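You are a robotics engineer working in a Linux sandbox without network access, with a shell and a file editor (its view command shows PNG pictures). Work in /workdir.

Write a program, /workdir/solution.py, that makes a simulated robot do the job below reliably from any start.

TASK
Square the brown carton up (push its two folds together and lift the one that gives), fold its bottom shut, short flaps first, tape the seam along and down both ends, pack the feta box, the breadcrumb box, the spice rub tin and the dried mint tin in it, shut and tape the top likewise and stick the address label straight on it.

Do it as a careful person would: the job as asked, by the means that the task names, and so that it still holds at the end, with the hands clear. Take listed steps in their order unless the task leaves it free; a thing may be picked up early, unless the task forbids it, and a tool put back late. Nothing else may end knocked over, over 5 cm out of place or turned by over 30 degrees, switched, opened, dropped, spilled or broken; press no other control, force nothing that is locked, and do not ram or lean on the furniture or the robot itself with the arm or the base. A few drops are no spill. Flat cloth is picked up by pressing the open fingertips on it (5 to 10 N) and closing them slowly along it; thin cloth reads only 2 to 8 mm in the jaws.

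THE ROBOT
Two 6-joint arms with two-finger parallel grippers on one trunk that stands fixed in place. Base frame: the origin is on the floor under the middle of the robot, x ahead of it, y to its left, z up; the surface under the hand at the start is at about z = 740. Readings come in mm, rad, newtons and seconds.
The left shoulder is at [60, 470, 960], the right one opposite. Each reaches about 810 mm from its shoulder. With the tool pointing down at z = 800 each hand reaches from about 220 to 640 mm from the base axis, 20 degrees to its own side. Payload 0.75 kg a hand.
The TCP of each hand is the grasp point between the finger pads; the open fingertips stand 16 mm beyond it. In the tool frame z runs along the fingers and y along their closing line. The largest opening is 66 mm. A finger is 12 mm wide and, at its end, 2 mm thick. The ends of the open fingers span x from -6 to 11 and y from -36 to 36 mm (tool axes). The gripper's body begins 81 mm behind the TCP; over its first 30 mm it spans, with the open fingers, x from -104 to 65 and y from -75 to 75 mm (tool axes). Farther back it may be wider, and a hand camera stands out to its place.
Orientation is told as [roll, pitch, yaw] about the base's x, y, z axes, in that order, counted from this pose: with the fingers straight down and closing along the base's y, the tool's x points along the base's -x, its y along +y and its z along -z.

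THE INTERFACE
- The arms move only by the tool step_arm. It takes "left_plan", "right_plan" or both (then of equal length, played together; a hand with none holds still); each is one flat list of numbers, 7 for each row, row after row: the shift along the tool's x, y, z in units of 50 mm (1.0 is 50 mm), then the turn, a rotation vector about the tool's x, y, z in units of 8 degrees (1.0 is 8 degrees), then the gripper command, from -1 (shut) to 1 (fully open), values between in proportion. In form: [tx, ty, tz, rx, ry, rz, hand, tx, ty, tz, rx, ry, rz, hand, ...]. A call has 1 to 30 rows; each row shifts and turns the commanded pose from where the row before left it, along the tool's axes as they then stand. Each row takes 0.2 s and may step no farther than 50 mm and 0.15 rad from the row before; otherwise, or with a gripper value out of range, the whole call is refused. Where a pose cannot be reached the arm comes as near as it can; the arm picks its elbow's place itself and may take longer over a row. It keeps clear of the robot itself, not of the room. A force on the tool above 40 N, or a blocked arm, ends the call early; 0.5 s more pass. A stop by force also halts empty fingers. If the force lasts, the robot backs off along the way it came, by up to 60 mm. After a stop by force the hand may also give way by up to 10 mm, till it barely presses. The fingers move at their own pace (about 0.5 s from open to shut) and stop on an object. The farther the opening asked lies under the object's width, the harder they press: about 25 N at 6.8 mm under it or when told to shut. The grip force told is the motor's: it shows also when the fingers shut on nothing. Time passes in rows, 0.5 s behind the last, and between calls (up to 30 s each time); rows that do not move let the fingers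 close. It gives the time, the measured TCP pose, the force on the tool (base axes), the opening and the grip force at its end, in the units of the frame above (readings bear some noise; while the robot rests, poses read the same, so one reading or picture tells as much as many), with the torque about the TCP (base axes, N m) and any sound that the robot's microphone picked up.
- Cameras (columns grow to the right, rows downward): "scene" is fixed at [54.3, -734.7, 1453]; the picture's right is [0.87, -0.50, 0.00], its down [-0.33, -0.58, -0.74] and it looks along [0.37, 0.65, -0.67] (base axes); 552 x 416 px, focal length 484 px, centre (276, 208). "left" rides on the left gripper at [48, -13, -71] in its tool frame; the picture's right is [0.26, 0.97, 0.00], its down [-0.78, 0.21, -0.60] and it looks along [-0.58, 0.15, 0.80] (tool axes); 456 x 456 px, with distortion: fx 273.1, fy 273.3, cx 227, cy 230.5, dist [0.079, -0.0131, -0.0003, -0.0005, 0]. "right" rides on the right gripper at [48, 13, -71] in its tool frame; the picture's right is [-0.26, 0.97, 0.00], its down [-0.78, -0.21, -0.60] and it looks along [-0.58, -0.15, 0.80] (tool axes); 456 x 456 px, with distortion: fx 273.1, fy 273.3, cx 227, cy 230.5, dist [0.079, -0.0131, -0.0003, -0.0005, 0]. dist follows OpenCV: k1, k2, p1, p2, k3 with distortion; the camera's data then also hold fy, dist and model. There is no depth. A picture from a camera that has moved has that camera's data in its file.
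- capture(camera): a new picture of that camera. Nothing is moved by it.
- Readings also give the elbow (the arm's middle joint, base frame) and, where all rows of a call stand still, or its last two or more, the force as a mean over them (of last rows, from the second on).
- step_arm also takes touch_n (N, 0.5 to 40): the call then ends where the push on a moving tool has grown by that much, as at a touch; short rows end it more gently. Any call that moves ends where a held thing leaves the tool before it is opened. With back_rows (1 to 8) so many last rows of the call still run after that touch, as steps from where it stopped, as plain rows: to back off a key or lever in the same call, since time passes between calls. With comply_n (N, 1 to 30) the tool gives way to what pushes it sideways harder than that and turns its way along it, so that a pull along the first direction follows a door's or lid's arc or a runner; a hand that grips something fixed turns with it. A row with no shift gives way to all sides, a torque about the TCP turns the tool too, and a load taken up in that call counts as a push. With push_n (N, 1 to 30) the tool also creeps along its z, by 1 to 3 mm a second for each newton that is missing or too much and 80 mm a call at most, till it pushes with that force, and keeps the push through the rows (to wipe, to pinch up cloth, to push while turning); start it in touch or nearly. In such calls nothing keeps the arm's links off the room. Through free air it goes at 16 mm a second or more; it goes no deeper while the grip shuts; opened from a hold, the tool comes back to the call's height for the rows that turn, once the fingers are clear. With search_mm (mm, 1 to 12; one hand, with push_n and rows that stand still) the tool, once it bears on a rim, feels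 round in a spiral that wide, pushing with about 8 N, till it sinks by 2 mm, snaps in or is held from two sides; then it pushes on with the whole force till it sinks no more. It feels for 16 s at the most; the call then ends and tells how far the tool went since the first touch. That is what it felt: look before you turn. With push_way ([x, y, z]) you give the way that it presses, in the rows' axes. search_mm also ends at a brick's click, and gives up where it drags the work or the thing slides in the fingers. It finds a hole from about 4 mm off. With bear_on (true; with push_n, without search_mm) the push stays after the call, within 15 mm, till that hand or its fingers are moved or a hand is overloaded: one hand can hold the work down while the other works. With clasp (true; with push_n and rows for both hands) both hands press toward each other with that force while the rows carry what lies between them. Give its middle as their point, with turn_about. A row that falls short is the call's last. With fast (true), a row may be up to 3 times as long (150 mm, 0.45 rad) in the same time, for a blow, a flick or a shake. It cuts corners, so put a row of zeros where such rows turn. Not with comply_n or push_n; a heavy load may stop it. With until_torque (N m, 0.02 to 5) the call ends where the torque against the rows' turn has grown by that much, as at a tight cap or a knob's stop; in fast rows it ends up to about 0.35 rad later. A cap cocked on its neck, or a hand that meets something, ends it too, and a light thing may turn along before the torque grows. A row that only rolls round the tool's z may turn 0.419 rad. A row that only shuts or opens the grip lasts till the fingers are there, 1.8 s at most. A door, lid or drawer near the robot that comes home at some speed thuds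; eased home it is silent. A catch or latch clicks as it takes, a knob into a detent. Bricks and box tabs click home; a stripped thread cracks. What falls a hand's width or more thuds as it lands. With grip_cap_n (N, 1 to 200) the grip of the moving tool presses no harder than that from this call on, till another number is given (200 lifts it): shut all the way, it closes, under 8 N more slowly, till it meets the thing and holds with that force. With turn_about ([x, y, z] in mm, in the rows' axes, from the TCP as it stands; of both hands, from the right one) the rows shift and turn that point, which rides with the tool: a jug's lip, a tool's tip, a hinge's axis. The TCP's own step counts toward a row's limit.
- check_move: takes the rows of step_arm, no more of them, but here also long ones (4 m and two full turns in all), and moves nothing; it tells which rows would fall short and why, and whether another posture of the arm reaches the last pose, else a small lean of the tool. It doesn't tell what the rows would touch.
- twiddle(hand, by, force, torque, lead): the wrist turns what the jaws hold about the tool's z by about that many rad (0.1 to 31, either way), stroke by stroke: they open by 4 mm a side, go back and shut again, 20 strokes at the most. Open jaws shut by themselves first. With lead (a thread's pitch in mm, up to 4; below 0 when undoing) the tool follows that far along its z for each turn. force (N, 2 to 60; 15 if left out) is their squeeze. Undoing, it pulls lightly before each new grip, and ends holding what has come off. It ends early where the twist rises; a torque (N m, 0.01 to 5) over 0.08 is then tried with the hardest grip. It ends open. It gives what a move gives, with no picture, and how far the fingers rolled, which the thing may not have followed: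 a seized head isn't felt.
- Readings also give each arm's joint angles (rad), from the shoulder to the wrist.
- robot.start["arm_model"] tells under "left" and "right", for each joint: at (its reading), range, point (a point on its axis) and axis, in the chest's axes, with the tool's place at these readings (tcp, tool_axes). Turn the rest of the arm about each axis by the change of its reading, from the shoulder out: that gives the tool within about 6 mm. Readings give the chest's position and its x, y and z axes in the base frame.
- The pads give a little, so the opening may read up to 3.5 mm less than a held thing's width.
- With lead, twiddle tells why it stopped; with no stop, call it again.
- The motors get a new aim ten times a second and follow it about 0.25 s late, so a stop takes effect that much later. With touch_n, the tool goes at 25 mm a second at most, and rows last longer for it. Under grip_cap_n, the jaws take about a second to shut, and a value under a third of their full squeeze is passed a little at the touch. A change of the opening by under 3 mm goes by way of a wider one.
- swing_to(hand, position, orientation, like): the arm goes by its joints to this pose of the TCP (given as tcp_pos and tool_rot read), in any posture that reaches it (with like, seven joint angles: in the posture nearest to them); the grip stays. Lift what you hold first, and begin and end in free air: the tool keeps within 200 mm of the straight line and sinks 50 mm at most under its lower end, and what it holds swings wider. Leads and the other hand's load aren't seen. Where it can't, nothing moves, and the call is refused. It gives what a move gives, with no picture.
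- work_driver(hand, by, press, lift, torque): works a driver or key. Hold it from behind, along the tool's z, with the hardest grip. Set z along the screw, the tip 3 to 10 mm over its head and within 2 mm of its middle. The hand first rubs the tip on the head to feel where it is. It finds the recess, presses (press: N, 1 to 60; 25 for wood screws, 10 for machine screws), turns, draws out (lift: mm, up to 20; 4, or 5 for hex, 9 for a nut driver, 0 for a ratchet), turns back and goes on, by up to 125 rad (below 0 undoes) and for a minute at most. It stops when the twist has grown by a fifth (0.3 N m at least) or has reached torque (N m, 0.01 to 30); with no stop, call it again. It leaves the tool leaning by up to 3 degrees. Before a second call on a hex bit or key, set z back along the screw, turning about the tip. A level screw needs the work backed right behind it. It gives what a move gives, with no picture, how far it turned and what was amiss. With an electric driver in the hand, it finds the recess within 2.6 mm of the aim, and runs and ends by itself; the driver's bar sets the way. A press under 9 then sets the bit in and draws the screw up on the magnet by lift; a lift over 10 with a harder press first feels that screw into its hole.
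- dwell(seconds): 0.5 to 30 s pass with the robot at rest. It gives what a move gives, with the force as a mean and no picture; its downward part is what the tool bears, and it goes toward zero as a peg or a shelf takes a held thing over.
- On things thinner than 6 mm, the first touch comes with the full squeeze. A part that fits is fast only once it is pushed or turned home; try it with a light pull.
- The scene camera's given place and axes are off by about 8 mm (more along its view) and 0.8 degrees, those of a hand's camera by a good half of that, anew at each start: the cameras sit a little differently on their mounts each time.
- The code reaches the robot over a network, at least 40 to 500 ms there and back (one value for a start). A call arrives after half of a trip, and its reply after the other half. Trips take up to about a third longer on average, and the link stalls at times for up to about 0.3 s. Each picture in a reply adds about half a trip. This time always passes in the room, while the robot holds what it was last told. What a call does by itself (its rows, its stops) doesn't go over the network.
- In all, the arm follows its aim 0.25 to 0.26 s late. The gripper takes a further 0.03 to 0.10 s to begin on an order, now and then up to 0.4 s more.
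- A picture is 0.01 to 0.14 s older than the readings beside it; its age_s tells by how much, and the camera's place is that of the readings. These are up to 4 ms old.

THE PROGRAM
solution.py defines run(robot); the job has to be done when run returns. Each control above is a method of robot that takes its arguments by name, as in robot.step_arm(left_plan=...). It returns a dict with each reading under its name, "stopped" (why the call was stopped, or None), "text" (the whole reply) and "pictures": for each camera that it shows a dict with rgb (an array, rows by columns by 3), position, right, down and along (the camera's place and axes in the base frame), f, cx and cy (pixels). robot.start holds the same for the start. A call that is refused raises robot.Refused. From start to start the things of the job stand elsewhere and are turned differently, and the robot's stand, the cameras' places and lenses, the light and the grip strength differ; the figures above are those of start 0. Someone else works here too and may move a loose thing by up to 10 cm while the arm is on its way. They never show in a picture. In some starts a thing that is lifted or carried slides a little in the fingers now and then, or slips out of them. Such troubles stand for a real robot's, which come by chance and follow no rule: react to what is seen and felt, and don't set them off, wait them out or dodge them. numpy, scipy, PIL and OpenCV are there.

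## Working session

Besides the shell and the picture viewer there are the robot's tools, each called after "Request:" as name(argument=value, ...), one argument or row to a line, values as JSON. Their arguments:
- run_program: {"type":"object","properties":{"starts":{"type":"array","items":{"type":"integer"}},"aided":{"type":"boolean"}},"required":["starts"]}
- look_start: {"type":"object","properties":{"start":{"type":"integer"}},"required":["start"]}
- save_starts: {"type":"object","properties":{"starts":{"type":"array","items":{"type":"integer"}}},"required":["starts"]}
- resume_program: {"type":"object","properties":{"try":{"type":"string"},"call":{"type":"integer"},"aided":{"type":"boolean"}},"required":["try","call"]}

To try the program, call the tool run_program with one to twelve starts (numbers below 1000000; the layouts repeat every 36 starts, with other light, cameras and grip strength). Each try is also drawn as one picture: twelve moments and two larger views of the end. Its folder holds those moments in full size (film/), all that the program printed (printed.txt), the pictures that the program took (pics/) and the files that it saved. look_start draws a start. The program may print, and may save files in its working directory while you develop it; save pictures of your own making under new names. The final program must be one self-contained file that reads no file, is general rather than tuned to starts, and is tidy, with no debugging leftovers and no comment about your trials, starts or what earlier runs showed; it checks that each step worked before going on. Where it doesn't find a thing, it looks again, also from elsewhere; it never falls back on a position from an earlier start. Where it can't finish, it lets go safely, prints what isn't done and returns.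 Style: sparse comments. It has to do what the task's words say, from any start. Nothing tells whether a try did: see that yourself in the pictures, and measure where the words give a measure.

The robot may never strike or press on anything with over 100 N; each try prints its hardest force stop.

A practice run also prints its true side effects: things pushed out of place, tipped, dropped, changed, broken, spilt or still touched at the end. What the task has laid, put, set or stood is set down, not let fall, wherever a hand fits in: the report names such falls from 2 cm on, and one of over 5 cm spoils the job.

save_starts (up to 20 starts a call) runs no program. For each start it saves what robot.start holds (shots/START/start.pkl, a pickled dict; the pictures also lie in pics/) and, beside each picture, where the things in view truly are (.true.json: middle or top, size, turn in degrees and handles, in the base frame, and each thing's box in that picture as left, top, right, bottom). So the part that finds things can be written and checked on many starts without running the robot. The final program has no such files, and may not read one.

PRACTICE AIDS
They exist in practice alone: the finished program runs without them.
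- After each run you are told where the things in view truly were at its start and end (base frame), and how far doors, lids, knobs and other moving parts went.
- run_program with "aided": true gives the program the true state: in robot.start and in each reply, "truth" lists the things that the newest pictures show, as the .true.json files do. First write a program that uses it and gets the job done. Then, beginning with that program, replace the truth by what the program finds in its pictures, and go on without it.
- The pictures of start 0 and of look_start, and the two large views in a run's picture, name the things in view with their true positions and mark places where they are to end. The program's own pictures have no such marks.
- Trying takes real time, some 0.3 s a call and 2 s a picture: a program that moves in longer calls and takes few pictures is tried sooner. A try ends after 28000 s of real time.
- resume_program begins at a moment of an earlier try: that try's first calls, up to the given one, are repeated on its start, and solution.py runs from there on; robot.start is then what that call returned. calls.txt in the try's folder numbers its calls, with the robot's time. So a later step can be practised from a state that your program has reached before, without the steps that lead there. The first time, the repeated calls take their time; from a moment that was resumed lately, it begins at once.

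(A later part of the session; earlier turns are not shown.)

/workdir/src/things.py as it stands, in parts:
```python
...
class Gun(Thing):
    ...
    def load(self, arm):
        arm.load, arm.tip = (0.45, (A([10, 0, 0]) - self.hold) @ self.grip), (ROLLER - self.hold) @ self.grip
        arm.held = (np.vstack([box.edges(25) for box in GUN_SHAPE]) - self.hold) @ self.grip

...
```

```bash
cd /workdir && cat src/carry.py src/fold.py src/tape.py
```

```text
def clasp_and_turn(rig, path, lift, squeeze, across, skew=0.0):
    """Carries the carton by its end walls along (middle of the hold, turn, roll, left hand's dip, right hand's tilt)."""
    left, right = rig.left, rig.right

    def left_stop(frame, option, gap=0.0, force=squeeze):
        middle, turn, roll, dip, _ = frame
        e = heading(turn)
        R = rot(EZ, option[1]) @ rot(np.cross(EZ, e), dip * option[2]) @ rot(e, roll + option[0]) @ lean(90, e)
        return at(middle - e * (118.5 + gap + 5 * abs(R[:, 0] @ e)) - rot(e, roll) @ EZ * skew, R, SHUT, e * force, MID)

    def right_stop(frame, option, gap=0.0, force=squeeze):
        middle, turn, roll, _, tilt = frame
        e = heading(turn)
        R = rot(e, roll + across) @ lean(90 - tilt, -e, option)
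        return at(middle + e * (118.5 + gap + 5 * abs(R[:, 0] @ e)), R, grip_for(62), -e * force, MID)

    def above(frame, by):
        return (frame[0] + EZ * by, *frame[1:])

    keys = [path[0], above(path[0], lift[0]), *path[1:-1], above(path[-1], lift[1]), above(path[-1], 10)]
    frames = [tuple(x + (y - x) * t for x, y in zip(a, b)) for a, b in zip(keys, keys[1:])
              for t in np.linspace(0, 1, 2 + int(max(abs(b[1] - a[1]), abs(b[2] - a[2])) / 9))[1:]]
    picks = {}
    lefts = [(r, yaw, k) for yaw in (0, -15, 15) for k in (1, 0.6) for r in (0, 90, 180, -90)]
    for arm, stop, options in ((left, left_stop, lefts), (right, right_stop, (0, 180))):
        ways = {o: [stop(above(path[0], 50), o, 30, 0), stop(path[0], o, 15, 0), *[stop(f, o) for f in frames],
                    stop(path[-1], o, 25, 0)] for o in options}
        picks[arm], q = rig.choose(arm, ways, ('carton', 'arm'))
        rig.travel(arm, q, ways[picks[arm]][0].grip)

    def pair(frame, gap=0.0, force=squeeze):
        return left_stop(frame, picks[left], gap, force), right_stop(frame, picks[right], gap, force)

    rig.both([pair(path[0], 15, 0)], 20)
    rig.settle(left, right, tolerance=2.5)
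    rig.both([pair(path[0], 0, 2), pair(path[0])], 5)
    rig.both([pair(f) for f in frames], 15)
    with contextlib.suppress(Stopped):
        rig.both([pair(path[-1], 0, squeeze * 0.7), pair(above(path[-1], -2), 0, 4)], 4)
    rig.both([pair(path[-1], 14, 0)], 4)
    rig.both([pair(above(path[-1], 30), 35, 0)])


def work_place(rig):
    places = [(415 - 0.3 * k, -225 - k, -50) for k in range(0, 61, 10)]
    return max(places, key=lambda pose: min(14, room_for(rig, Carton(pose, 'top', 90, 90))))


def stand_up(rig, sleeve):
    """Sets the squared carton on its top flaps, bottom up."""
    for _ in range(3):
        box = Carton(work_place(rig), 'bottom')
        start, end = sleeve.at(-79, 0, 113.5), box.at(0, 30, -46.5)
        middle = (start + end) / 2 * [1, 1, 0] + EZ * (TABLE + 205)
        with recovering(rig):
            path = [(start, sleeve.turn, 0, 24, 10), (middle, (sleeve.turn + box.turn) / 2, -50, 0, 15), (end, box.turn, -90, 10, 26)]
            clasp_and_turn(rig, path, (70, 30), 12, 90, 6)
        if inspect(rig, box, sleeve)[0] is box:
            return box
        if sleeve.angle < 80:
            square_up(rig, sleeve)
    raise Failed('the carton does not stand up')


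def turn_over(rig, box):
    for _ in range(3):
        goal = Carton(work_place(rig), 'top')
        start, end = box.at(0, 0, -70), goal.at(0, 0, -23)
        middle = (start + end) / 2 * [1, 1, 0] + EZ * (TABLE + 210)
        with recovering(rig):
            clasp_and_turn(rig, [(start, box.turn, 0, 20, 26), (middle, -70, 90, 0, 0), (end, goal.turn, 180, 20, -26)], (70, 90), 15, 0)
        if inspect(rig, goal, box)[0] is goal:
            return goal
    raise Failed('the carton is not turned over')
def flap_point(angle, radius, off):
    """Inward and upward from the crease to a point outside a flap that is folded in by the angle; and the way to push."""
    s, c = math.sin(math.radians(angle)), math.cos(math.radians(angle))
    return radius * s - off * c, radius * c + off * s, (c, -s)


def fold_short_flaps(rig, box):
    """Leaves the left hand pinning the left flap, and the carton with it."""
    left, right = rig.left, rig.right

    def fold(side, R, angle, off=4.0, force=0.0):
        inward, up, _ = flap_point(angle, np.interp(angle, [0, 100], [55, 38]), off)
        return at(box.at(side * (115 - inward), 28 + 4 * side, up), R, SHUT, -EZ * force, UNDER)

    tools = {}
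    for arm, side, options in ((left, -1, [(k, h, 0) for k in (58, 64) for h in (0, 10, -10, 20, -20, -30)]),
                               (right, 1, [(k, h, 30) for k in (44, 38) for h in (156, 168, 144)])):
        poses = {(k, h, r): lean(k, heading(box.turn + h), r) for k, h, r in options}
        pick, q = rig.choose(arm, {o: [fold(side, R, 0, 35), fold(side, R, 50), fold(side, R, 110)] for o, R in poses.items()})
        tools[side] = poses[pick]
        rig.travel(arm, q, SHUT)
    rig.both([tuple(fold(s, tools[s], 0, 16) for s in (-1, 1))], 15)
    rig.settle(left, right, tolerance=2.0)
    rig.both([tuple(fold(s, tools[s], a) for s in (-1, 1)) for a in range(0, 101, 10)], 10)
    rig.go(left, fold(-1, tools[-1], 110, force=15), speed=4)
    rig.go(right, *[fold(1, tools[1], a, 7) for a in (85, 70, 55)], fold(1, tools[1], 55, 30), speed=12)


def crease_short_flap(rig, box, side):
    """Holds the flap far down for a while, so that it stays flat."""
    right = rig.right

    def press(roll, angle, off=6.0, force=0.0):
        inward, up, (a, b) = flap_point(angle, np.interp(angle, [100, 155], [40, 31]), off)
        R = lean(np.interp(angle, [100, 155], [24, 13]), -side * box.e, roll)
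        return at(box.at(side * (115 - inward), 0, up), R, SHUT, (EZ * b - side * box.e * a) * force, MID)

    ways = {roll: [press(roll, 55, 25), press(roll, 100), press(roll, 155)] for roll in (45, -45, 135, -135)}
    roll, q = rig.choose(right, ways, ('carton', 'table'), enough=7)
    rig.travel(right, q, SHUT, but=['carton'])
    rig.settle(right, tolerance=2.0)
    rig.go(right, *[press(roll, a, force=5) for a in range(55, 156, 10)], speed=10)
    rig.call('dwell', seconds=7)
    rig.go(right, *[press(roll, a, 8) for a in range(145, 70, -10)], speed=8)
    rig.go(right, right.here()._replace(p=right.target[0] + EZ * 70))


def unpin(rig, box):
    p, R = rig.left.target
    rig.go(rig.left, Stop(p + EZ * 14, R), Stop(p + EZ * 45 - box.e * 10, R), Stop(p + EZ * 60 - box.e * 80, R), speed=12)


def back_left_wall(rig, box):
    left = rig.left
    ways = {(k, h): [at(box.at(-118.5 - gap, 0, -22), lean(k, heading(box.turn + h)), SHUT, tip=MID) for gap in (45, 12, 1)]
            for k in (90, 82) for h in (0, 15, -15)}
    pick, q = rig.choose(left, ways)
    rig.travel(left, q, SHUT, but=['carton'])
    rig.go(left, ways[pick][1])
    rig.settle(left, tolerance=2.0)
    rig.go(left, ways[pick][2], speed=6)


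def long_flap_stop(box, side, R, angle, off=0.0, force=None):
    outside = np.interp(angle, [-60, 0, 90], [10, 5, 3.5]) + off
    inward, up, (a, b) = flap_point(angle, np.interp(angle, [-60, 0, 90], [80, 68, 58]), outside)
    force = np.interp(angle, [-50, 0, 25, 90], [1, 2, 5, 5]) if force is None else force
    return at(box.at(-50 - 4 * side, side * (80 - inward), up + 4.3), R, SHUT, (EZ * b - side * box.n * a) * force, A([6, 0, 15.5]))


def reach_long_flap(rig, box, side, start):
    """Takes a hand to the outside of its flap; returns the tool's axes."""
    arm = rig.left if side > 0 else rig.right
    options = [(k, h) for k in (56, 62, 68) for h in (-14, -4, -24, -34, 4)] if side > 0 else [(48, 163), (42, 150)]
    ways = {}
    for k, h in options:
        R = lean(k, heading(box.turn + h))
        ready = long_flap_stop(box, side, R, start, 22, 0)
        ways[k, h] = [ready._replace(p=ready.p + EZ * 45), ready] + [long_flap_stop(box, side, R, a) for a in (start, 45, 90)]
    pick, q = rig.choose(arm, ways, ('carton', 'flaps', 'table', 'arm'))
    rig.travel(arm, q, SHUT, but=['carton'])
    rig.go(arm, ways[pick][1])
    rig.settle(arm, tolerance=2.0)
    return ways[pick][1].R


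def fold_long_flaps(rig, box):
    """Both at once, so that the carton stays where it is."""
    rig.world['flaps'] = box.long_flaps() + box.block(LID)
    try:
        front, back = [reach_long_flap(rig, box, side, start) for side, start in zip((-1, 1), box.long)]
    finally:
        del rig.world['flaps']

    def pair(angles, *args):
        return long_flap_stop(box, 1, back, angles[1], *args), long_flap_stop(box, -1, front, angles[0], *args)

    rig.both([pair(np.maximum(box.long, a)) for a in np.linspace(min(box.long), 30, 7)], 10)
    if max(abs(arm.miss @ box.n) for arm in (rig.left, rig.right)) > 18:
        rig.both([pair(box.long, 22, 0)], 10)
        raise Failed('the long flaps are stuck')
    rig.both([pair(np.maximum(box.long, a)) for a in np.linspace(38, 90, 7)], 10)
    rig.call('dwell', seconds=5)
    rig.both([pair((a, a), 5, 0) for a in range(88, 40, -9)], 9)
    rig.both([tuple(Stop(arm.target[0] + EZ * 40 + box.e * s, arm.target[1]) for arm, s in ((rig.left, -20), (rig.right, 90)))])
    box.long = [52.0] * 2


def flatten_short_flaps(rig, box):
    rig.world['carton'], rig.world['flaps'] = box.block(85), box.long_flaps()
    try:
        fold_short_flaps(rig, box)
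        crease_short_flap(rig, box, 1)
        unpin(rig, box)
        back_left_wall(rig, box)
        crease_short_flap(rig, box, -1)
        withdraw(rig, rig.left, -box.e * 30)
    finally:
        del rig.world['flaps']
    box.short = [90.0] * 2


def fold_flaps(rig, box):
    for _ in range(4):
        if max(box.long) < 15:
            with recovering(rig):
                flatten_short_flaps(rig, box)
            inspect(rig, box)
        if min(box.short) > 75:
            with recovering(rig):
                fold_long_flaps(rig, box)
            inspect(rig, box)
            if min(box.long) > 30:
                return
    raise Failed(f'the {box.side} flaps do not fold')


def spread_long_flaps(rig, box):
    """Bends both long flaps outward, to let a hand in."""
    def stop(side, R, angle, off=0.0, force=0.0):
        inward, up, (a, b) = flap_point(angle, np.interp(angle, [-85, 0], [58, 64]), -4 - off)
        return at(box.at(-40 - 4 * side, side * (80 - inward), up + 4.3), R, SHUT, (side * box.n * a - EZ * b) * force, MID)

    rig.world['carton'] = box.walls()
    tools = {}
    for arm, side, options in ((rig.left, 1, [(k, h) for k in (46, 52, 58, 40) for h in (0, 10, -10, 20, -20)]),
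                               (rig.right, -1, [(k, h) for k in (20, 30, 10) for h in (180, 160, 135, 90)])):
        ways = {}
        for k, h in options:
            R = lean(k, heading(box.turn + h))
            ready = stop(side, R, 0, 18)
            ways[k, h] = [ready._replace(p=ready.p + EZ * 50), ready] + [stop(side, R, a) for a in (0, -45, -90)]
        pick, q = rig.choose(arm, ways, ('arm',))
        tools[side] = ways[pick][1].R
        rig.travel(arm, q, SHUT)

    def pair(*args):
        return tuple(stop(side, tools[side], *args) for side in (1, -1))

    rig.both([pair(0, 18)], 15)
    rig.settle(rig.left, rig.right, tolerance=2.0)
    rig.both([pair(a, 0, 4) for a in range(0, -91, -18)], 10)
    rig.call('dwell', seconds=6)
    rig.both([pair(a, 6) for a in (-75, -60, -45)], 9)
    rig.both([tuple(Stop(arm.target[0] + EZ * 70, arm.target[1]) for arm in (rig.left, rig.right))])
    box.long = [SPREAD] * 2


def open_wide(rig, box):
    for _ in range(3):
        with recovering(rig):
            spread_long_flaps(rig, box)
        inspect(rig, box)
        if max(box.long) < -35:
            return
    raise Failed('the long flaps do not stay out of the way')
def hold_seam(rig, box):
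    left = rig.left
    ways = {(k, h): [at(box.at(-58, 0, z), lean(k, heading(box.turn + h)), 1.0, tip=UNDER) for z in (85, LID)]
            for k in (54, 60) for h in (0, 8, -8, 16, -16, -25)}
    pick, q = rig.choose(left, ways)
    rig.travel(left, q, 1.0)
    rig.settle(left, tolerance=2.0)
    down = ways[pick][1]
    rig.go(left, down._replace(push=-EZ * 10), down._replace(push=-EZ * 22), speed=9)
    if left.miss[2] > 10:
        raise Failed('the flaps do not go flat')
    rig.world['carton'] = box.block(LID)


def take_gun(rig, gun):
    right = rig.right
    gun.hold, gun.grip = GUN_HOLD, GUN_GRIP
    rig.travel(right, rig.choose(right, {0: [gun.over(100), gun.over(0)]}, (gun.name, 'table'))[1], grip_for(48))
    confirm(rig, gun, [right], 30)
    rig.go(right, gun.over(45))
    rig.settle(right)
    confirm(rig, gun, [right], 14)
    gun.home = gun.pose if gun.home is None else gun.home
    rig.go(right, gun.over(0), speed=10)
    rig.settle(right)
    rig.fingers(right, 0)
    if not 17 < right.opening < 26:
        rig.fingers(right, 48)
        raise Failed('the tape gun is not in the hand')
    gun.load(right)
    del rig.world[gun.name]
    rig.go(right, gun.over(100), speed=15)


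def put_gun_back(rig, gun):
    right = rig.right
    gun.place(gun.home)
    rig.travel(right, rig.choose(right, {0: [gun.over(90), gun.over(0)]}, ('table',))[1], speed=24)
    rig.go(right, gun.over(35), speed=15)
    rig.settle(right, tolerance=2.5)
    with contextlib.suppress(Stopped):
        rig.go(right, gun.over(0, 3), speed=6)
    right.unload()
    rig.world[gun.name] = gun.boxes()
    rig.play({right: right.wait(2)})
    rig.fingers(right, 44)
    rig.go(right, gun.over(45), speed=12)
    rig.go(right, gun.over(100))


def tape_colour(view):
    hue, sat, val = cv2.split(cv2.cvtColor(view.rgb, cv2.COLOR_RGB2HSV).astype(np.float32))
    return np.clip((sat - 130) / 50, 0, 1) * (hue > 6) * (hue < 24) * (val > 25)


def gun_error(view, gun, pose):
    """How far the roller lies off along its axle, and the droop, from the tape's edges; None if unseen."""
    p, R = pose
    rows = A([(141, -59), (135, -58), (126, -56), (55, -39), (45, -42), (35, -43), (20, -41)], float)
    z = np.arange(-90.0, 91)
    points = np.dstack([np.repeat(rows[:, None], len(z), 1), np.tile(z, (len(rows), 1))])
    seen = view.sample(tape_colour(view), p + (points - gun.hold) @ gun.grip @ R.T)
    band = np.r_[[-1 / 20] * 10, [0] * 2, [1 / 45] * 45, [0] * 2, [-1 / 20] * 10]
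    fits = [np.convolve(row, band, 'same') for row in seen]
    shift, droop = np.meshgrid(np.arange(-55, 30, 0.5), np.arange(-8, 20, 0.25))
    score = np.mean([np.interp(shift + (141 - x) * np.sin(np.radians(droop)), z, fit) for x, fit in zip(rows[:, 0], fits)], 0)
    score -= 0.0004 * np.abs(shift + 175 * np.sin(np.radians(droop)))
    if score.max() < 0.55:
        return None
    best = score > score.max() - 0.03
    return shift[best].mean(), droop[best].mean()


def pin_aside(rig, box):
    left = rig.left
    rig.world['lane'] = [span((-330, 120), (-32, 32), (-100, 260)).moved(box.at(0, 0, 0), box.axes)]
    ways = {(k, h): [at(box.at(-62, 58, z), lean(k, heading(box.turn + h)), SHUT, tip=UNDER) for z in (LID + 25, LID)]
            for h in (-46, -38, -54, -30) for k in (56, 62)}
    pick, q = rig.choose(left, ways)
    del rig.world['lane']
    p, R = left.target
    rig.go(left, Stop(p + EZ * 10, R), Stop(p + EZ * 30, R), speed=10)
    rig.play({left: left.swing([q], 25, SHUT)})
    rig.settle(left, tolerance=2.0)
    rig.go(left, ways[pick][1]._replace(push=-EZ * 20), speed=8)


def aim_gun(rig, box, gun):
    right = rig.right
    way = [gun.on(box, 155, 45, 5), gun.on(box, 131, -50, 5), gun.on(box, 0, 12, 22), gun.on(box, -118, 12, 34), gun.on(box, -131, -60, 80)]
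    rig.travel(right, rig.choose(right, {0: way}, ('carton', 'table', 'arm', 'leaflet'))[1], speed=24)
    for x, z in ((155, 45), (155, 45), (130, 70), (100, 50)):
        rig.go(right, gun.on(box, x, z, 5), speed=12)
        rig.settle(right, tolerance=2.5)
        error = gun_error(rig.look(rig.left), gun, right.pose)
        if error:
            gun.correct(*error)
            gun.load(right)
            if abs(error[0]) < 8:
                return
    raise Failed('the roller of the tape gun is not in sight')


def start_tape(rig, box, gun):
    right = rig.right
    rig.go(right, gun.on(box, 155, 30, 5), gun.on(box, 152, -50, 5), speed=14)
    for press in (8, 11, 13):
        rig.settle(right, tolerance=2.5)
        rig.heard.clear()
        rig.go(right, gun.on(box, 130.5, -50, 5, press), speed=5, rest=2)
        rig.go(right, gun.on(box, 130.5, -10, 5, press, 4), speed=6)
        if 'rip' in rig.heard:
            return
        rig.go(right, gun.on(box, 150, -10, 5), gun.on(box, 150, -50, 5), speed=10)
    raise Failed('the tape does not take')


def draw_tape(rig, box, gun):
    """Over the near edge, along the seam and down the far end; tells whether the strip is in one piece."""
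    right = rig.right
    rig.go(right, *gun.run(box, (127, 4, 5, 8, 1), (122, 15, 5, 8), (112, 14, 6, 6, -3), (102, 12, 8, 4, -11)), speed=4)
    rig.go(right, gun.on(box, 35, 12, 12, 4, -11), speed=9)
    pin_aside(rig, box)
    rig.go(right, *gun.run(box, (-50, 12, 15, 4, -11), (-100, 12, 18, 3, -9)), speed=9)
    level = right.miss[2]
    for x in range(-113, -145, -5):
        rig.go(right, gun.on(box, x, 12, 19, 3, -9), speed=5)
        if right.miss[2] < level - 6:
            break
    rig.go(right, *gun.run(box, (-131, 3, 30, -1, -7), (-130.5, -2, 50, -5, -5), (-130.5, -4, 75, -7, -4),
                           (-130.5, -18, 77, -10, -4), (-130.5, -50, 77, -12, -3)), speed=7, turn=4, rest=1)
    whole = 'snap' not in rig.heard
    rig.heard.clear()
    rig.go(right, *gun.run(box, (-131, -48, 60, -6), (-165, -50, 52), (-170, 60, 52)), speed=10, turn=4, rest=2)
    for z in (90, 130):
        if whole and 'snap' not in rig.heard:
            rig.go(right, gun.on(box, -170, z, 45), speed=10, rest=4)
    if whole and 'snap' not in rig.heard:
        raise Failed('the tape is not cut')
    return whole


def tear_off(rig, box, gun):
    """Lifts the gun from wherever it got stuck, which cuts the tape."""
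    p, R = rig.right.target
    x, _, z = (p + R @ rig.right.tip - box.at(0, 0, LID)) @ box.axes
    if abs(x) < 200 and z < 40:
        x = x + 25 * np.sign(x) * (z < 5)
        rig.go(rig.right, *gun.run(box, (x, z, 20 if x > -110 else 55), (x, 45, 45), (x - 25, 130, 45)), speed=10, turn=4)


def tape_cover(views, box):
    """How much of the seam shows tape on both its sides."""
    points = A([[box.at(x, y, LID) for x in range(-105, 106, 10)] for y in (-9, 9)])
    return (np.max([view.sample(tape_colour(view), points) for view in views], 0).min(0) > 0.5).mean()


def lay_strip(rig, box, gun):
    hold_seam(rig, box)
    take_gun(rig, gun)
    aim_gun(rig, box, gun)
    try:
        start_tape(rig, box, gun)
        return draw_tape(rig, box, gun)
    except Failed:
        if rig.right.opening > 12:
            tear_off(rig, box, gun)
        raise


def tape_seam(rig, box, gun):
    for _ in range(6):
        whole = False
        with recovering(rig):
            whole = lay_strip(rig, box, gun)
            withdraw(rig, rig.left, EZ * 60 - box.e * 30)
            rig.travel(rig.left, PARKED, 1.0)
        for _ in range(3):
            if rig.right.load:
                with recovering(rig):
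                    put_gun_back(rig, gun)
        locate(rig, gun, reach=300)
        box.long = [90.0] * 2 if whole else box.long
        views = inspect(rig, box)[1]
        if whole and min(box.long) > 75 and tape_cover(views, box) > 0.85:
            return
    raise Failed(f'the {box.side} seam is not taped')
```

```bash
cd /workdir && cat src/pack.py src/label.py src/main.py src/dev.py harness.py hall.sh
```

```text
PLACES = [(-32, 0), (-32, 36), (49, 0), (49, 38)]


def floor_at(rig, point):
    return BOARD if clearance(A([[point[0], point[1], TABLE + 4]]), rig.world['board']) < -3 else TABLE


def pick_up(rig, arm, item, toward, grip):
    rig.travel(arm, rig.choose(arm, {0: item.way(item.foot, toward, grip)}, (item.name, 'table'))[1], 1.0)
    toward -= item.turn
    for height, slack in ((36, 30), (0, 12)):
        confirm(rig, item, [arm], slack)
        item.floor = floor_at(rig, item.centre)
        rig.go(arm, item.hold(item.foot, item.turn + toward, grip, height), speed=18 if height else 10)
        if height:
            rig.settle(arm)
    rig.fingers(arm, 0)
    if abs(arm.opening - item.size[1] + 1) > 5:
        rig.fingers(arm, 66)
        raise Failed(f'the {item.name} is not in the hand')
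    p, R = arm.target
    arm.load, arm.held = (0.12, A([0, 0, 15.0])), (item.boxes()[0].edges() - p) @ R
    del rig.world[item.name]
    rig.go(arm, item.hold(item.foot, item.turn + toward, grip, 70), speed=18)


def set_down(rig, arm, item, foot, toward, grip, approach=(EZ * 70, EZ * 14)):
    """Lowers the item by the offsets in approach to its place, and lets go."""
    stops = [item.hold(foot + offset, toward, grip) for offset in approach]
    rig.travel(arm, rig.choose(arm, {0: stops}, ('table', 'carton'))[1], speed=30)
    rig.look(arm)
    for stop in stops[1:]:
        rig.go(arm, stop, speed=18)
        rig.settle(arm, tolerance=1.6)
    rig.go(arm, item.hold(foot, toward, grip, -1, 4), speed=5)
    if arm.miss[2] > 12:
        rig.go(arm, stops[1], speed=12)
        raise Failed(f'the {item.name} does not go down')
    arm.unload()
    rig.go(arm, item.hold(foot, toward, grip)._replace(grip=1.0), rest=2)
    item.place((foot[0], foot[1], toward))
    item.floor = foot[2]
    rig.world[item.name] = item.boxes()
    rig.go(arm, item.hold(foot, toward, grip, 25), stops[0], speed=15)


def reaches(rig, arm, item, foot, toward, grip, height=90):
    return rig.rate(arm, item.way(foot, toward, grip, height), (item.name, 'table', 'arm'))[0]


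def relay(rig, item, grips):
    """The left hand sets the item where the right one can take it."""
    left, right = rig.left, rig.right
    takes = []
    for k in (0, 15, -15, 30):
        takes += [(k, h) for h in item.headings() if reaches(rig, left, item, item.foot, h, (k, 0)) > 8][:1]
    spots = []
    for x, y in itertools.product((305, 330, 360, 400, 440), range(-90, 121, 15)):
        spot = A([x, y, floor_at(rig, (x, y))])
        edge = np.min(np.abs(np.abs((spot - rig.world['board'][0].centre) @ rig.world['board'][0].axes)[:2].max() - 105))
        free = min(clearance(spot[None] + EZ * 20, rig.obstacles(item.name, 'board')), edge + 8)
        if free > item.size[0] / 2 + 16:
            spots.append((abs(y - 20) + x - 3 * min(free, 80), *spot))
    for spot, h in itertools.product([A(spot[1:]) for spot in sorted(spots)], (60, 90, 30, 120, 0)):
        if reaches(rig, right, item, spot, h, grips[0]) > 10:
            for (k, toward), end in itertools.product(takes, [h + 180, h] + [h - 90, h - 135] * item.round):
                if reaches(rig, left, item, spot, end, (k, 0), 70) > 10:
                    rig.travel(right, PARKED)
                    item.grip = k, 0
                    pick_up(rig, left, item, toward, item.grip)
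                    set_down(rig, left, item, spot, end, item.grip)
                    item.place((spot[0], spot[1], h))
                    return
    raise NoRoom(f'there is no place to hand the {item.name} over')


def fetch(rig, item, foot, toward):
    """Takes the item in the right hand, in a way that suits its place in the carton; else brings it nearer."""
    right = rig.right
    options = [(k, 0) for k in (0, 8, 13, 18)] if item.round else [(k, d) for d in (0, 12, 20, 26) for k in (0, 8, 15)]
    rated = [(reaches(rig, right, item, foot, toward, grip, 60), grip) for grip in options]
    grips = [grip for score, grip in sorted(rated, key=lambda pair: -min(pair[0], 11)) if score > max(rated)[0] - 4 or score > 8]
    for grip, h in itertools.product(grips[:4], item.headings()):
        if reaches(rig, right, item, item.foot, h, grip) > 8:
            rig.travel(rig.left, PARKED)
            item.grip = grip
            return pick_up(rig, right, item, h, grip)
    relay(rig, item, grips)


def pack(rig, box, item, y, height):
    """Sets the item in the carton, y from its middle and at a height over its floor."""
    left, right = rig.left, rig.right
    rim = RIM['top'] - 4 - height
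    for _ in range(9):
        foot, toward, inward = box.at(0, y, -rim), box.turn + 90, -np.sign(y) * box.n
        with recovering(rig):
            if left.load:
                set_down(rig, left, item, item.foot, item.turn, item.grip)
            if not right.load:
                fetch(rig, item, foot, toward)
            if right.load:
                over = [EZ * (rim + 85) + inward * 14, EZ * (rim + 14) + inward * 14, EZ * (rim - 6) + inward * 12, EZ * (rim - 10)]
                set_down(rig, right, item, foot, toward, item.grip, over + [EZ * 12] * int(rim > 30))
                locate(rig, item, [rig.look(right)], 60)
                if math.dist(item.foot, foot) < 20:
                    return
            elif item.name in rig.world:
                continue
        if not left.load and not right.load:
            item.floor = floor_at(rig, item.centre)
            locate(rig, item, reach=200)
        inspect(rig, box)
    raise Failed(f'the {item.name} is not in the carton')
def take_label(rig, label):
    """Pinches the end that stands out of the feeder and peels the label off; returns the hand's roll."""
    left = rig.left

    def stop(roll, k, along, up, opening):
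        return at(label.at(along - 57, 0, label.height + up), lean(k, label.e, roll), grip_for(opening), tip=MID)

    ways = {(roll, k): [stop(roll, k, -45, 25, 32), stop(roll, k, -15, -2, 32), stop(roll, k, 16, -2, 32), stop(roll, k, 10, 110, 0)]
            for k in (72, 64, 56) for roll in (90, -90)}
    (roll, k), q = rig.choose(left, ways, (label.name, 'arm'))
    rig.travel(left, q, grip_for(32))
    rig.look(left)
    rig.go(left, stop(roll, k, -15, -2, 32), speed=15)
    rig.settle(left)
    rig.look(left)
    rig.go(left, stop(roll, k, 16, -2, 32), speed=8)
    rig.settle(left)
    rig.fingers(left, 0)
    rig.go(left, *[stop(roll, k, along, up, 0) for along, up in ((14, 15), (10, 45), (10, 80), (0, 120))], speed=6)
    rig.look(left)
    return roll


def lay_label(rig, box, roll):
    """The far end goes down first; the right hand holds the label while the left lets go, then wipes it flat."""
    left, right = rig.left, rig.right

    def lower(k, x, z, opening=0):
        return at(box.at(x, 0, LID + z), lean(k, box.e, roll), grip_for(opening), tip=MID)

    def press(x, z, opening, force=0):
        return at(box.at(x, 0, LID + z), lean(18, -box.e), grip_for(opening), -EZ * force, UNDER)

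    k, q = rig.choose(left, {k: [lower(k, -24, 110), lower(k, -41, 5), lower(k, -90, 25)] for k in (72, 66)})
    rig.travel(left, q, speed=24)
    rig.go(left, lower(k, -24, 70), speed=12)
    rig.settle(left, tolerance=1.5)
    rig.look(left)
    rig.go(left, *[lower(k, 57 - math.sqrt(97 ** 2 - z * z), z) for z in (52, 40, 28, 16, 6)], speed=5)
    rig.settle(left, tolerance=1.5)
    rig.look(left)
    rig.travel(right, rig.choose(right, {0: [press(40, 40, 40), press(40, 0, 40), press(-48, 0, 40)]})[1], grip_for(40))
    rig.settle(right, tolerance=2.0)
    rig.look(right)
    rig.go(right, press(10, 20, 40), press(10, 0, 40, 8), press(48, 0, 40, 8), press(48, 12, 40), press(0, 12, 40), press(0, 0, 40, 8), speed=8)
    rig.look(right)
    rig.go(left, lower(k, -41, 8, 10), rest=2)
    rig.go(left, lower(k, -75, 10, 10), lower(k, -130, 45, 10), speed=6)
    rig.look(right)
    rig.travel(left, PARKED, but=['carton'])
    rig.go(right, press(-52, 0, 40, 8), press(-52, 15, 40), press(0, 15, 0), press(0, 0, 0, 8), press(-52, 0, 0, 8), press(-52, 15, 0),
           press(0, 15, 0), press(0, 0, 0, 8), press(50, 0, 0, 8), press(50, 60, 0), speed=10)


def stick_label(rig, box, label):
    rig.travel(rig.right, PARKED)
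    locate(rig, label)
    lay_label(rig, box, take_label(rig, label))
    stuck = Label(box.pose, box.height + LID)
    stuck.boxes = list
    views = inspect(rig, box)[1]
    if not stuck.sight(views, 60) or abs(stuck.turn - box.turn) > 8:
        raise Failed('the label is not straight on the carton')
class Job:
    def __init__(self, rig):
        self.rig, self.sleeve, self.box, self.goods, self.gun, self.label = rig, None, None, [], None, None

    def look_round(self):
        self.sleeve, self.goods, self.gun, self.label = survey(self.rig)

    def square(self):
        square_up(self.rig, self.sleeve)

    def stand(self):
        self.box = stand_up(self.rig, self.sleeve)

    def fold(self):
        fold_flaps(self.rig, self.box)

    def tape(self):
        tape_seam(self.rig, self.box, self.gun)

    def turn(self):
        self.box = turn_over(self.rig, self.box)
        open_wide(self.rig, self.box)

    def fill(self):
        for item, place in zip(self.goods, PLACES):
            pack(self.rig, self.box, item, *place)
        for item in self.goods:
            del self.rig.world[item.name]
        inspect(self.rig, self.box)

    def address(self):
        stick_label(self.rig, self.box, self.label)

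    def steps(self):
        return [('finding the things', self.look_round), ('squaring the carton up', self.square), ('standing it bottom up', self.stand),
                ('folding the bottom', self.fold), ('taping the bottom', self.tape), ('turning the carton over', self.turn),
                ('packing the goods', self.fill), ('folding the top', self.fold), ('taping the top', self.tape),
                ('sticking the label on', self.address)]

    def clear_hands(self):
        rig = self.rig
        with contextlib.suppress(Failed):
            if rig.right.load and self.gun.name not in rig.world:
                put_gun_back(rig, self.gun)
            for arm, item in itertools.product(rig.arms.values(), self.goods):
                if arm.load and item.name not in rig.world:
                    set_down(rig, arm, item, item.foot, item.turn, item.grip)
        back_off(rig)
        for arm in rig.arms.values():
            with contextlib.suppress(Failed):
                rig.travel(arm, PARKED)


def run(robot):
    job = Job(Rig(robot))
    steps = job.steps()
    try:
        while steps:
            steps[0][1]()
            steps.pop(0)
    except Failed as reason:
        print(f'Stopped because {reason}. Not done: {", ".join(name for name, _ in steps)}.')
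    job.clear_hands()
import pickle, time, os, sys, traceback
np.set_printoptions(suppress=True, linewidth=170, precision=2)
def dump(o):
    if isinstance(o, Box): return ('BOX', o.centre, o.axes, o.half*2)
    if isinstance(o, Thing): return ('THING', type(o).__name__, {k: x for k, x in o.__dict__.items()})
    if isinstance(o, list): return [dump(x) for x in o]
    if isinstance(o, dict): return {k: dump(x) for k, x in o.items()}
    return o
def undump(o):
    if isinstance(o, tuple) and o and isinstance(o[0], str) and o[0] == 'BOX': return Box(*o[1:])
    if isinstance(o, tuple) and o and isinstance(o[0], str) and o[0] == 'THING':
        C = globals()[o[1]]; t = C.__new__(C); t.__dict__.update(o[2]); return t
    if isinstance(o, list): return [undump(x) for x in o]
    if isinstance(o, dict): return {k: undump(x) for k, x in o.items()}
    return o
class DevRig(Rig):
    checks = False
    def __init__(s, robot):
        Rig.__init__(s, robot); s.n = 0; s.log = []; s.views = []; s.truth = {}; s.note(robot.start)
    def note(s, o):
        for t in o.get('truth') or []: s.truth[t['name']] = t
    def call(s, name, **kw):
        s.n += 1
        o = Rig.call(s, name, **kw); s.note(o)
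        f = sys._getframe(1); st = []
        while f and len(st) < 7: st.append(f.f_code.co_name); f = f.f_back
        who = [x for x in st if x not in ('play', 'go', 'both', 'settle', 'look', 'travel', 'fingers', 'swing_to', '<listcomp>', '<genexpr>', 'look_at', 'views_of', 'wrapper')][:1]
        s.log.append((s.n, name, kw, {k: v for k, v in o.items() if k != 'pictures'}, {h: dict(a.__dict__) for h, a in s.arms.items()}, who))
        if o.get('stopped'): print(s.n, 'STOP', who, o['stopped'][:110])
        if o.get('heard') and set(str(o['heard']).replace(',', ' ').split()) - {'rip'}: print(s.n, 'SOUND', who, o['heard'])
        return o
    def look(s, arm):
        v = Rig.look(s, arm); s.keep(v, arm.hand); return v
    def keep(s, v, cam):
        v.n = s.n; s.views.append(dict(n=s.n, cam=cam, who=s.log[-1][5], view={k: x for k, x in v.__dict__.items() if k != 'arm'}, truth=s.log[-1][3].get('truth'), arms={h: dict(a.__dict__) for h, a in s.arms.items()}))
    def scene(s):
        v = View(s.call('capture', camera='scene')['pictures']['scene']); s.keep(v, 'scene'); return v
    def mark(s, job, k):
        pickle.dump(dict(n=s.n, step=k, truth=s.truth, world=dump(s.world), job=dump({a: b for a, b in job.__dict__.items() if a != 'rig'}), **{h: a.__dict__ for h, a in s.arms.items()}), open(f'ck_{k}.pkl', 'wb'))
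    def restore(s, job, path):
        st = pickle.load(open(path, 'rb')); s.n = st['n']; s.truth = {**st['truth'], **s.truth}; s.world = undump(st['world']); job.__dict__.update(undump(st['job']))
        for h in SIDE: s.arms[h].__dict__.update(st[h])
        return st['step']
    def save(s):
        pickle.dump(dict(log=s.log, views=s.views), open('log.pkl', 'wb'))
def true_pose(rig, thing):
    T = rig.truth; t = T.get({'carton': 'brown carton', 'tape gun': 'red tape gun'}.get(thing.name, thing.name))
    if isinstance(thing, Carton):
        T = {t['name'][13:]: t for t in rig.log[-1][3].get('truth') or [] if 'brown carton' in t['name']}
        for (a, b), w in itertools.product((('left', 'right'), ('front', 'back')), ('bottom', 'top')):
            if f'{a} {w} flap' in T and f'{b} {w} flap' in T:
                p, q = A(T[f'{a} {w} flap']['pivot']), A(T[f'{b} {w} flap']['pivot']); return A([*(p+q)[:2]/2, bearing(q-p)-(a == 'front')*90])
        return None
    if not t: return None
    if isinstance(thing, Sleeve): return A([*(A(t['centre'])+79*heading(t['yaw']))[:2], t['yaw']])
    return A([*t['centre'][:2], t['yaw']+90*(t['size'][0] < t['size'][1])])
def spy(rig):
    for C in (Sleeve, Carton, Item, Gun, Label):
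        def wrapper(self, views, reach, find=C.find):
            r = find(self, views, reach); self.score = r[1]; return r
        C.find = wrapper
    def sight(self, views, reach, old=Thing.sight):
        ok = old(self, views, reach); t = true_pose(rig, self); e = None if t is None else self.pose-t
        extra = [self.angle] if isinstance(self, Sleeve) else [self.short, self.long] if isinstance(self, Carton) else []
        if isinstance(self, (Sleeve, Carton)): extra += [round(x['now']) for n, x in sorted(rig.truth.items()) if 'now' in x and (getattr(self, 'side', 'right wall')) in n]
        print(rig.n, 'see' if ok else 'MISS', self.name, len(views), f'{self.score:.2f}', self.pose.round(), f'mv={self.moved:.0f}', '' if e is None else f'err={e[0]:.0f},{e[1]:.0f},{wrap(e[2], self.period) * bool(self.half):.1f}', *extra)
        return ok
    Thing.sight = sight
def run(robot):
    rig = DevRig(robot); job = Job(rig); spy(rig); first = 0; t0 = time.time()
    if globals().get('RESUME'): first = rig.restore(job, RESUME)
    try:
        for k, (name, step) in enumerate(job.steps()):
            if first <= k < globals().get('LAST', 99):
                globals().get('STEP', {}).get(k, lambda job: step())(job); rig.mark(job, k+1); print('DONE', k, name, 'call', rig.n, 't', round(rig.reply['time_s']), 'real', round(time.time()-t0))
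    except Failed: traceback.print_exc(file=sys.stdout, limit=-3)
    except Exception: traceback.print_exc(file=sys.stdout, limit=-4); rig.save(); return
    try:
        if not globals().get('STAY'): job.clear_hands()
    finally: rig.save()
"""Kinematic run over layouts: harness.py FIRST LAST layouts... [-v]"""
exec(open('/workdir/lib.py').read())
import io, contextlib as cl
LAY=pickle.load(open('/workdir/lay0.pkl','rb')); verbose='-v' in sys.argv
start=pickle.load(open('/workdir/shots/0/start.pkl','rb'))
def stack():
    f=sys._getframe(1); S={}
    while f: S.setdefault(f.f_code.co_name,f); f=f.f_back
    return S
class Fake:
    Refused=type('Refused',(Exception,),{}); start=start; rows=0; held={}
    def reply(s):
        o=dict(start); o['stopped']=None; S=stack(); o['heard']='rip' if 'draw_tape' not in S or rig.heard else 'snap'; o['time_s']=s.rows*.2
        for h,a in rig.arms.items():
            q=a.goal-a.offset; o[h+'_joint angles']=np.insert(q,2,0).tolist(); p,R=chain(h,q)[:2]
            if 'fingers' in S and S['fingers'].f_locals['arm'] is a: s.held[h]=21 if 'take_gun' in S else S['pick_up'].f_locals['item'].size[1]-1 if 'pick_up' in S else 0
            if a.grip>-.99: s.held[h]=0
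            o[h+'_tcp_pos']=p.tolist(); o[h+'_tool_rot']=Rot.from_matrix(R@DOWN).as_euler('xyz').tolist(); o[h+'_opening']=max(33*(a.grip+1),s.held.get(h,0))
        return o
    def step_arm(s,**k): s.rows+=max(len(v)//7 for n,v in k.items() if n.endswith('plan'))+4; return s.reply()
    def swing_to(s,**k): s.rows+=6; return s.reply()
    def dwell(s,seconds): s.rows+=5*seconds; return s.reply()
SKIP=('play','go','both','settle','travel','fingers','look_at','views_of','choose','<listcomp>','withdraw','stack','who','check','inspect','locate','__exit__')
def who(): return [n for n in stack() if n not in SKIP][0]
class HRig(Rig):
    def look(s,arm): s.robot.rows+=3; s.pics+=1; return None
    def choose(s,arm,options,but=('carton','table','arm'),enough=12.):
        o,q=Rig.choose(s,arm,options,but,enough); sc=s.rate(arm,options[o],but)[0]
        if verbose: print('   pick',who(),arm.hand,round(sc),o)
        if sc<5: s.notes.append(f'{who()}:{arm.hand[0]}={sc:.0f}')
        return o,q
    def play(s,plans,rest=0):
        n=max(map(len,plans.values())); worst={}; w=who(); S=stack()
        skip={'carton'}|{f.f_locals[k].name for f in S.values() for k in ('item','gun','label') if f.f_code.co_name in ('pick_up','set_down','take_gun','put_gun_back','take_label') and k in f.f_locals}|{'flaps'}
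        for i in sorted({*range(0,n,3),n-1}):
            B={}
            for a in s.arms.values():
                q,g=plans[a][min(i,len(plans[a])-1)][:2] if a in plans else (a.goal,a.grip); B[a.hand]=arm_shape(a,q,g)
                if a not in plans: continue
                P=B[a.hand][1][:-len(a.held)] if 0 else B[a.hand][1]
                D={k:clearance(P,b) for k,b in s.world.items() if k not in skip and not (a.load and w in ('set_down','pick_up'))}; D['lim']=a.ease(q)+2*('travel' in S)*9
                for k,d in D.items(): worst[a.hand[0]+':'+k[:6]]=min(worst.get(a.hand[0]+':'+k[:6],1e3),round(d))
            worst['hands']=min(worst.get('hands',1e3),round(clearance(B['left'][1],B['right'][0])))
        for k,d in worst.items():
            if d<(1 if 'lim' in k else 4): s.bad[w+':'+k]=min(s.bad.get(w+':'+k,99),d)
        return Rig.play(s,plans,rest)
def calibrate(rig):
    rig.swing_to(rig.left,PARKED); rig.swing_to(rig.right,np.radians(SURVEY['right'][-1])); rig.robot.rows+=200; return []
def find(self,views,reach): return (L.pop(self.name) if self.name in L else self.pose),1.
for C in (Sleeve,Carton,Item,Gun,Label): C.find=find
Sleeve.gauge=Carton.gauge=lambda s,v:1.
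gun_error=lambda *a:(0,0); tape_cover=lambda *a:1.
def leaflet_boxes(views):
    p=L.get('leaflet',(L['foot'],-280,0)); return [span((0,10),(-215,215),(0,330)).moved(A([*p[:2],TABLE]),rot(EZ,p[2])@rot(EY,36))]
goals={}; _dw,_drag,_os=drag_ways,drag,open_sleeve
def drag_ways(rig,path):
    w=_dw(rig,path)
    if rig.right in w: goals[id(w[rig.right])]=(path[-1].pose,w)
    return w
def drag(rig,ways): _drag(rig,ways); g=goals[id(ways[rig.right])][0]; rig.notes.append(f'drag{len(ways)}{(g-job.sleeve.pose).round().astype(int)}'); job.sleeve.place(g)
def open_sleeve(rig,sleeve,plan,offset): rig.notes.append(f'{plan[0][:2]}/{plan[1]}>{plan[2].at(-198,0,0)[:2].round().astype(int)}{plan[3][:2]}'.replace(', ',',')); _os(rig,sleeve,plan,offset)
if os.path.exists('/workdir/harness_extra.py'): exec(open('/workdir/harness_extra.py').read())
args=[int(a) for a in sys.argv[1:] if a!='-v']
for s in args[2:]:
    L=dict(LAY[s]); robot=Fake(); rig=HRig(robot); rig.notes=[]; rig.bad={}; rig.pics=0; job=Job(rig); t0=time.time(); out=io.StringIO()
    try:
        with cl.redirect_stdout(sys.stdout if verbose else out):
            for k,(name,step) in enumerate(job.steps()):
                if k<args[1]: step()
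                if k<args[0]: rig.notes,rig.bad=[],{}
            if args[1]>9: job.clear_hands()
        res='ok'
    except Failed as e: res=f'FAILED {e}'
    except Exception: traceback.print_exc(limit=-3); res='EXC'
    print(s,res,f't={robot.rows*.2:.0f} p={rig.pics} cpu={time.time()-t0:.0f}',*rig.notes,*[f'{k}={d}' for k,d in rig.bad.items()],*set(out.getvalue().splitlines()),flush=True)
#!/bin/bash
cd /workdir; export OMP_NUM_THREADS=1 OPENBLAS_NUM_THREADS=1; a=$1; b=$2; shift 2; S=${@:-$(seq 0 35)}
echo $S | tr ' ' '\n' | xargs -P2 -n2 python3 harness.py $a $b | sort -n
```

```bash
cd /workdir && python3 - <<'E'
import pickle,numpy as np
np.set_printoptions(suppress=True,precision=0,linewidth=200)
L=pickle.load(open('lay0.pkl','rb'))
for s in range(36):
    l=L[s]; c=np.array(l['carton']); LF=c[:2]-198*np.array([np.cos(np.radians(c[2])),np.sin(np.radians(c[2]))])
    g=np.mean([l[k][:2] for k in ('feta box','breadcrumb box','spice rub tin','dried mint tin')],0)
    print(s,c,'LF',LF,'gun',np.array(l['tape gun']),'goods',g,'label',np.array(l['address label']),'foot',round(l['foot']), np.array(l.get('leaflet',[])))
E
cat mklay.py
```

```text
0 [ 403. -274. -118.] LF [496. -99.] gun [ 464. -577.  -24.] goods [388.  98.] label [571.  67. -14.] foot 667 []
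1 [ 425. -220.  -74.] LF [370. -30.] gun [ 415. -517.   12.] goods [384. 182.] label [597. 118.  17.] foot 630 []
2 [ 448. -302.  -92.] LF [ 455. -104.] gun [ 479. -679.   -1.] goods [352.  64.] label [581. -40.   0.] foot 724 []
3 [ 406. -231. -125.] LF [520. -69.] gun [ 434. -551.    3.] goods [376. 178.] label [591.  68.  -5.] foot 654 [ 653. -322.    6.]
4 [ 440. -163.  -85.] LF [423.  35.] gun [ 471. -471.    0.] goods [378. 205.] label [593. 173. -17.] foot 702 []
5 [ 450. -198. -101.] LF [488.  -3.] gun [ 441. -486.  -21.] goods [394. 210.] label [580. 163.  21.] foot 683 [ 693. -137.   -3.]
6 [ 444. -266.  -61.] LF [348. -93.] gun [ 435. -556.    0.] goods [392. 190.] label [587.  88.   4.] foot 662 []
7 [ 422. -139.  -90.] LF [422.  59.] gun [ 442. -470.    0.] goods [373. 306.] label [581. 160.   0.] foot 657 [ 666. -160.    0.]
8 [ 479. -292. -104.] LF [ 527. -100.] gun [ 453. -544.  -16.] goods [379. 160.] label [570.  53.  30.] foot 630 []
9 [ 429. -287.  -76.] LF [381. -95.] gun [ 475. -592.    0.] goods [389.  66.] label [587.  13.  -7.] foot 684 []
10 [ 446. -196.  -71.] LF [381.  -8.] gun [ 466. -470.   18.] goods [354. 155.] label [572. 143.  -5.] foot 680 []
11 [ 463. -218.   -4.] LF [ 265. -204.] gun [ 481. -638.  -22.] goods [387.  58.] label [576.  25.  -2.] foot 647 [ 662. -282.   -5.]
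12 [ 433. -197. -119.] LF [529. -23.] gun [ 474. -490.  -22.] goods [340. 259.] label [579. 149. -18.] foot 687 []
13 [ 499. -230.  -74.] LF [444. -40.] gun [ 485. -568.    4.] goods [428. 182.] label [637.  98.  -1.] foot 701 []
14 [ 376. -207. -102.] LF [417. -14.] gun [ 451. -491.  -13.] goods [362. 150.] label [588. 146.  37.] foot 667 []
15 [ 461. -305.  -91.] LF [ 465. -107.] gun [ 437. -586.    2.] goods [380.  58.] label [577.  53.  -6.] foot 630 [ 647. -297.   -9.]
16 [ 415. -248.  -96.] LF [435. -51.] gun [ 420. -513.   -8.] goods [354.  83.] label [573. 103. -20.] foot 634 [ 665. -287.   12.]
17 [ 462. -225. -111.] LF [533. -40.] gun [ 453. -525.    0.] goods [424. 191.] label [642.  87.   5.] foot 702 []
18 [ 403. -375.  -92.] LF [ 410. -177.] gun [ 417. -626.   -4.] goods [372. 121.] label [565. -17.  23.] foot 652 []
19 [ 416. -313.  -94.] LF [ 430. -115.] gun [ 470. -673.   19.] goods [371. 151.] label [593. -38. -18.] foot 689 [ 676. -354.   -1.]
20 [ 458. -182.  -93.] LF [468.  16.] gun [ 428. -503.    0.] goods [382. 262.] label [588.  90.   2.] foot 644 []
21 [ 472. -210.  -72.] LF [411. -22.] gun [ 460. -549.    0.] goods [366. 176.] label [594.  78.  -7.] foot 685 []
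22 [ 460. -259.  -79.] LF [422. -64.] gun [ 451. -588.    0.] goods [382. 210.] label [582.  83.   5.] foot 655 []
23 [ 485. -276.  -77.] LF [440. -83.] gun [ 471. -556.    0.] goods [369. 184.] label [589.  68.  31.] foot 683 []
24 [ 435. -208.  -70.] LF [367. -22.] gun [ 453. -538.    0.] goods [382. 153.] label [593. 121.  15.] foot 664 []
25 [ 460. -242.  -90.] LF [460. -44.] gun [ 442. -570.    0.] goods [393. 186.] label [581.  60.   0.] foot 675 []
26 [ 409. -389.  -89.] LF [ 406. -191.] gun [ 442. -670.    0.] goods [338. 124.] label [581. -40.   0.] foot 657 [ 666. -360.    0.]
27 [ 422. -174. -106.] LF [477.  16.] gun [ 449. -490.   13.] goods [384. 225.] label [579. 158.  -7.] foot 666 []
28 [ 478. -208.  -76.] LF [430. -16.] gun [ 490. -482.  -19.] goods [343. 135.] label [575. 147. -13.] foot 714 []
29 [ 477. -335.  -78.] LF [ 436. -142.] gun [ 472. -611.   -6.] goods [412.  12.] label [591. -29. -22.] foot 691 [ 689. -380.   -2.]
30 [ 432. -225. -106.] LF [487. -35.] gun [ 487. -480.   -6.] goods [424. 122.] label [617.  82. -16.] foot 731 []
31 [ 437. -250.  -63.] LF [347. -74.] gun [ 481. -545.    0.] goods [373. 222.] label [562.  28.   3.] foot 701 []
32 [ 469. -161.  -86.] LF [455.  37.] gun [ 420. -485.  -16.] goods [361. 294.] label [577. 163.  20.] foot 630 [ 676. -142.  -14.]
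33 [ 458. -150.  -64.] LF [371.  28.] gun [ 422. -467.  -26.] goods [393. 224.] label [588. 173.  20.] foot 681 [ 688. -179.   -6.]
34 [ 391. -214. -103.] LF [436. -21.] gun [ 419. -517.    1.] goods [382. 112.] label [573.  33.   5.] foot 682 [ 664. -323.  -10.]
35 [ 417. -270.  -91.] LF [420. -72.] gun [ 433. -676.   -4.] goods [362.  83.] label [539.  48.   7.] foot 630 []
from lib import *
import overlay
LS=pickle.load(open('layouts_seen.pkl','rb')); out={}
for s in range(36):
    T=overlay.start_truth(s); L={}; c=T.get('brown carton')
    if c: cen,yaw=A(c['centre'],float),c['yaw']
    else: i=T['brown carton inside']; yaw=i['yaw']; cen=A(i['top'])+44.5*heading(yaw+90)
    L['carton']=A([*(cen+79*heading(yaw))[:2],yaw])
    for n in [g[0] for g in GOODS]+['address label']: t=T[n]; L[n]=A([*t['centre'][:2],t['yaw']+90*(t['size'][0]<t['size'][1])],float)
    g,sc=LS[s]['gun']
    if g is None: g=A([450,-560,0.])
    elif abs(g[2])>30: g=A([*(g[:2]+rot(EZ,g[2])[:2,:2]@(35.5,10)-(35.5,10)),0.])
    if s in (32,33,7): g=A([450,-470,0.])
    L['tape gun']=g; L['foot']=max(float(LS[s]['foot']),630); out[s]=L
for d in sorted(glob.glob('runs/*/log.pkl')):
    if int(d[5:8])<59: continue
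    s=int(d.split('start')[1].split('/')[0].split('_')[0])%36; V=pickle.load(open(d,'rb'))['views']
    for v in V:
        if v['n']>45: break
        for t in v['truth'] or []:
            if t['name']=='red tape gun': out[s]['tape gun']=A([*t['centre'][:2],t['yaw']],float); out[s]['real']=1
            if t['name']=='carton leaflet': out[s]['leaflet']=A([*(A(t['centre'])-96*heading(t['yaw']+90))[:2],t['yaw']+90])
out[25]['tape gun']=A([442.,-570,0]); out[25]['real']=1
pickle.dump(out,open('lay0.pkl','wb')); print([s for s in out if 'real' in out[s]])
```

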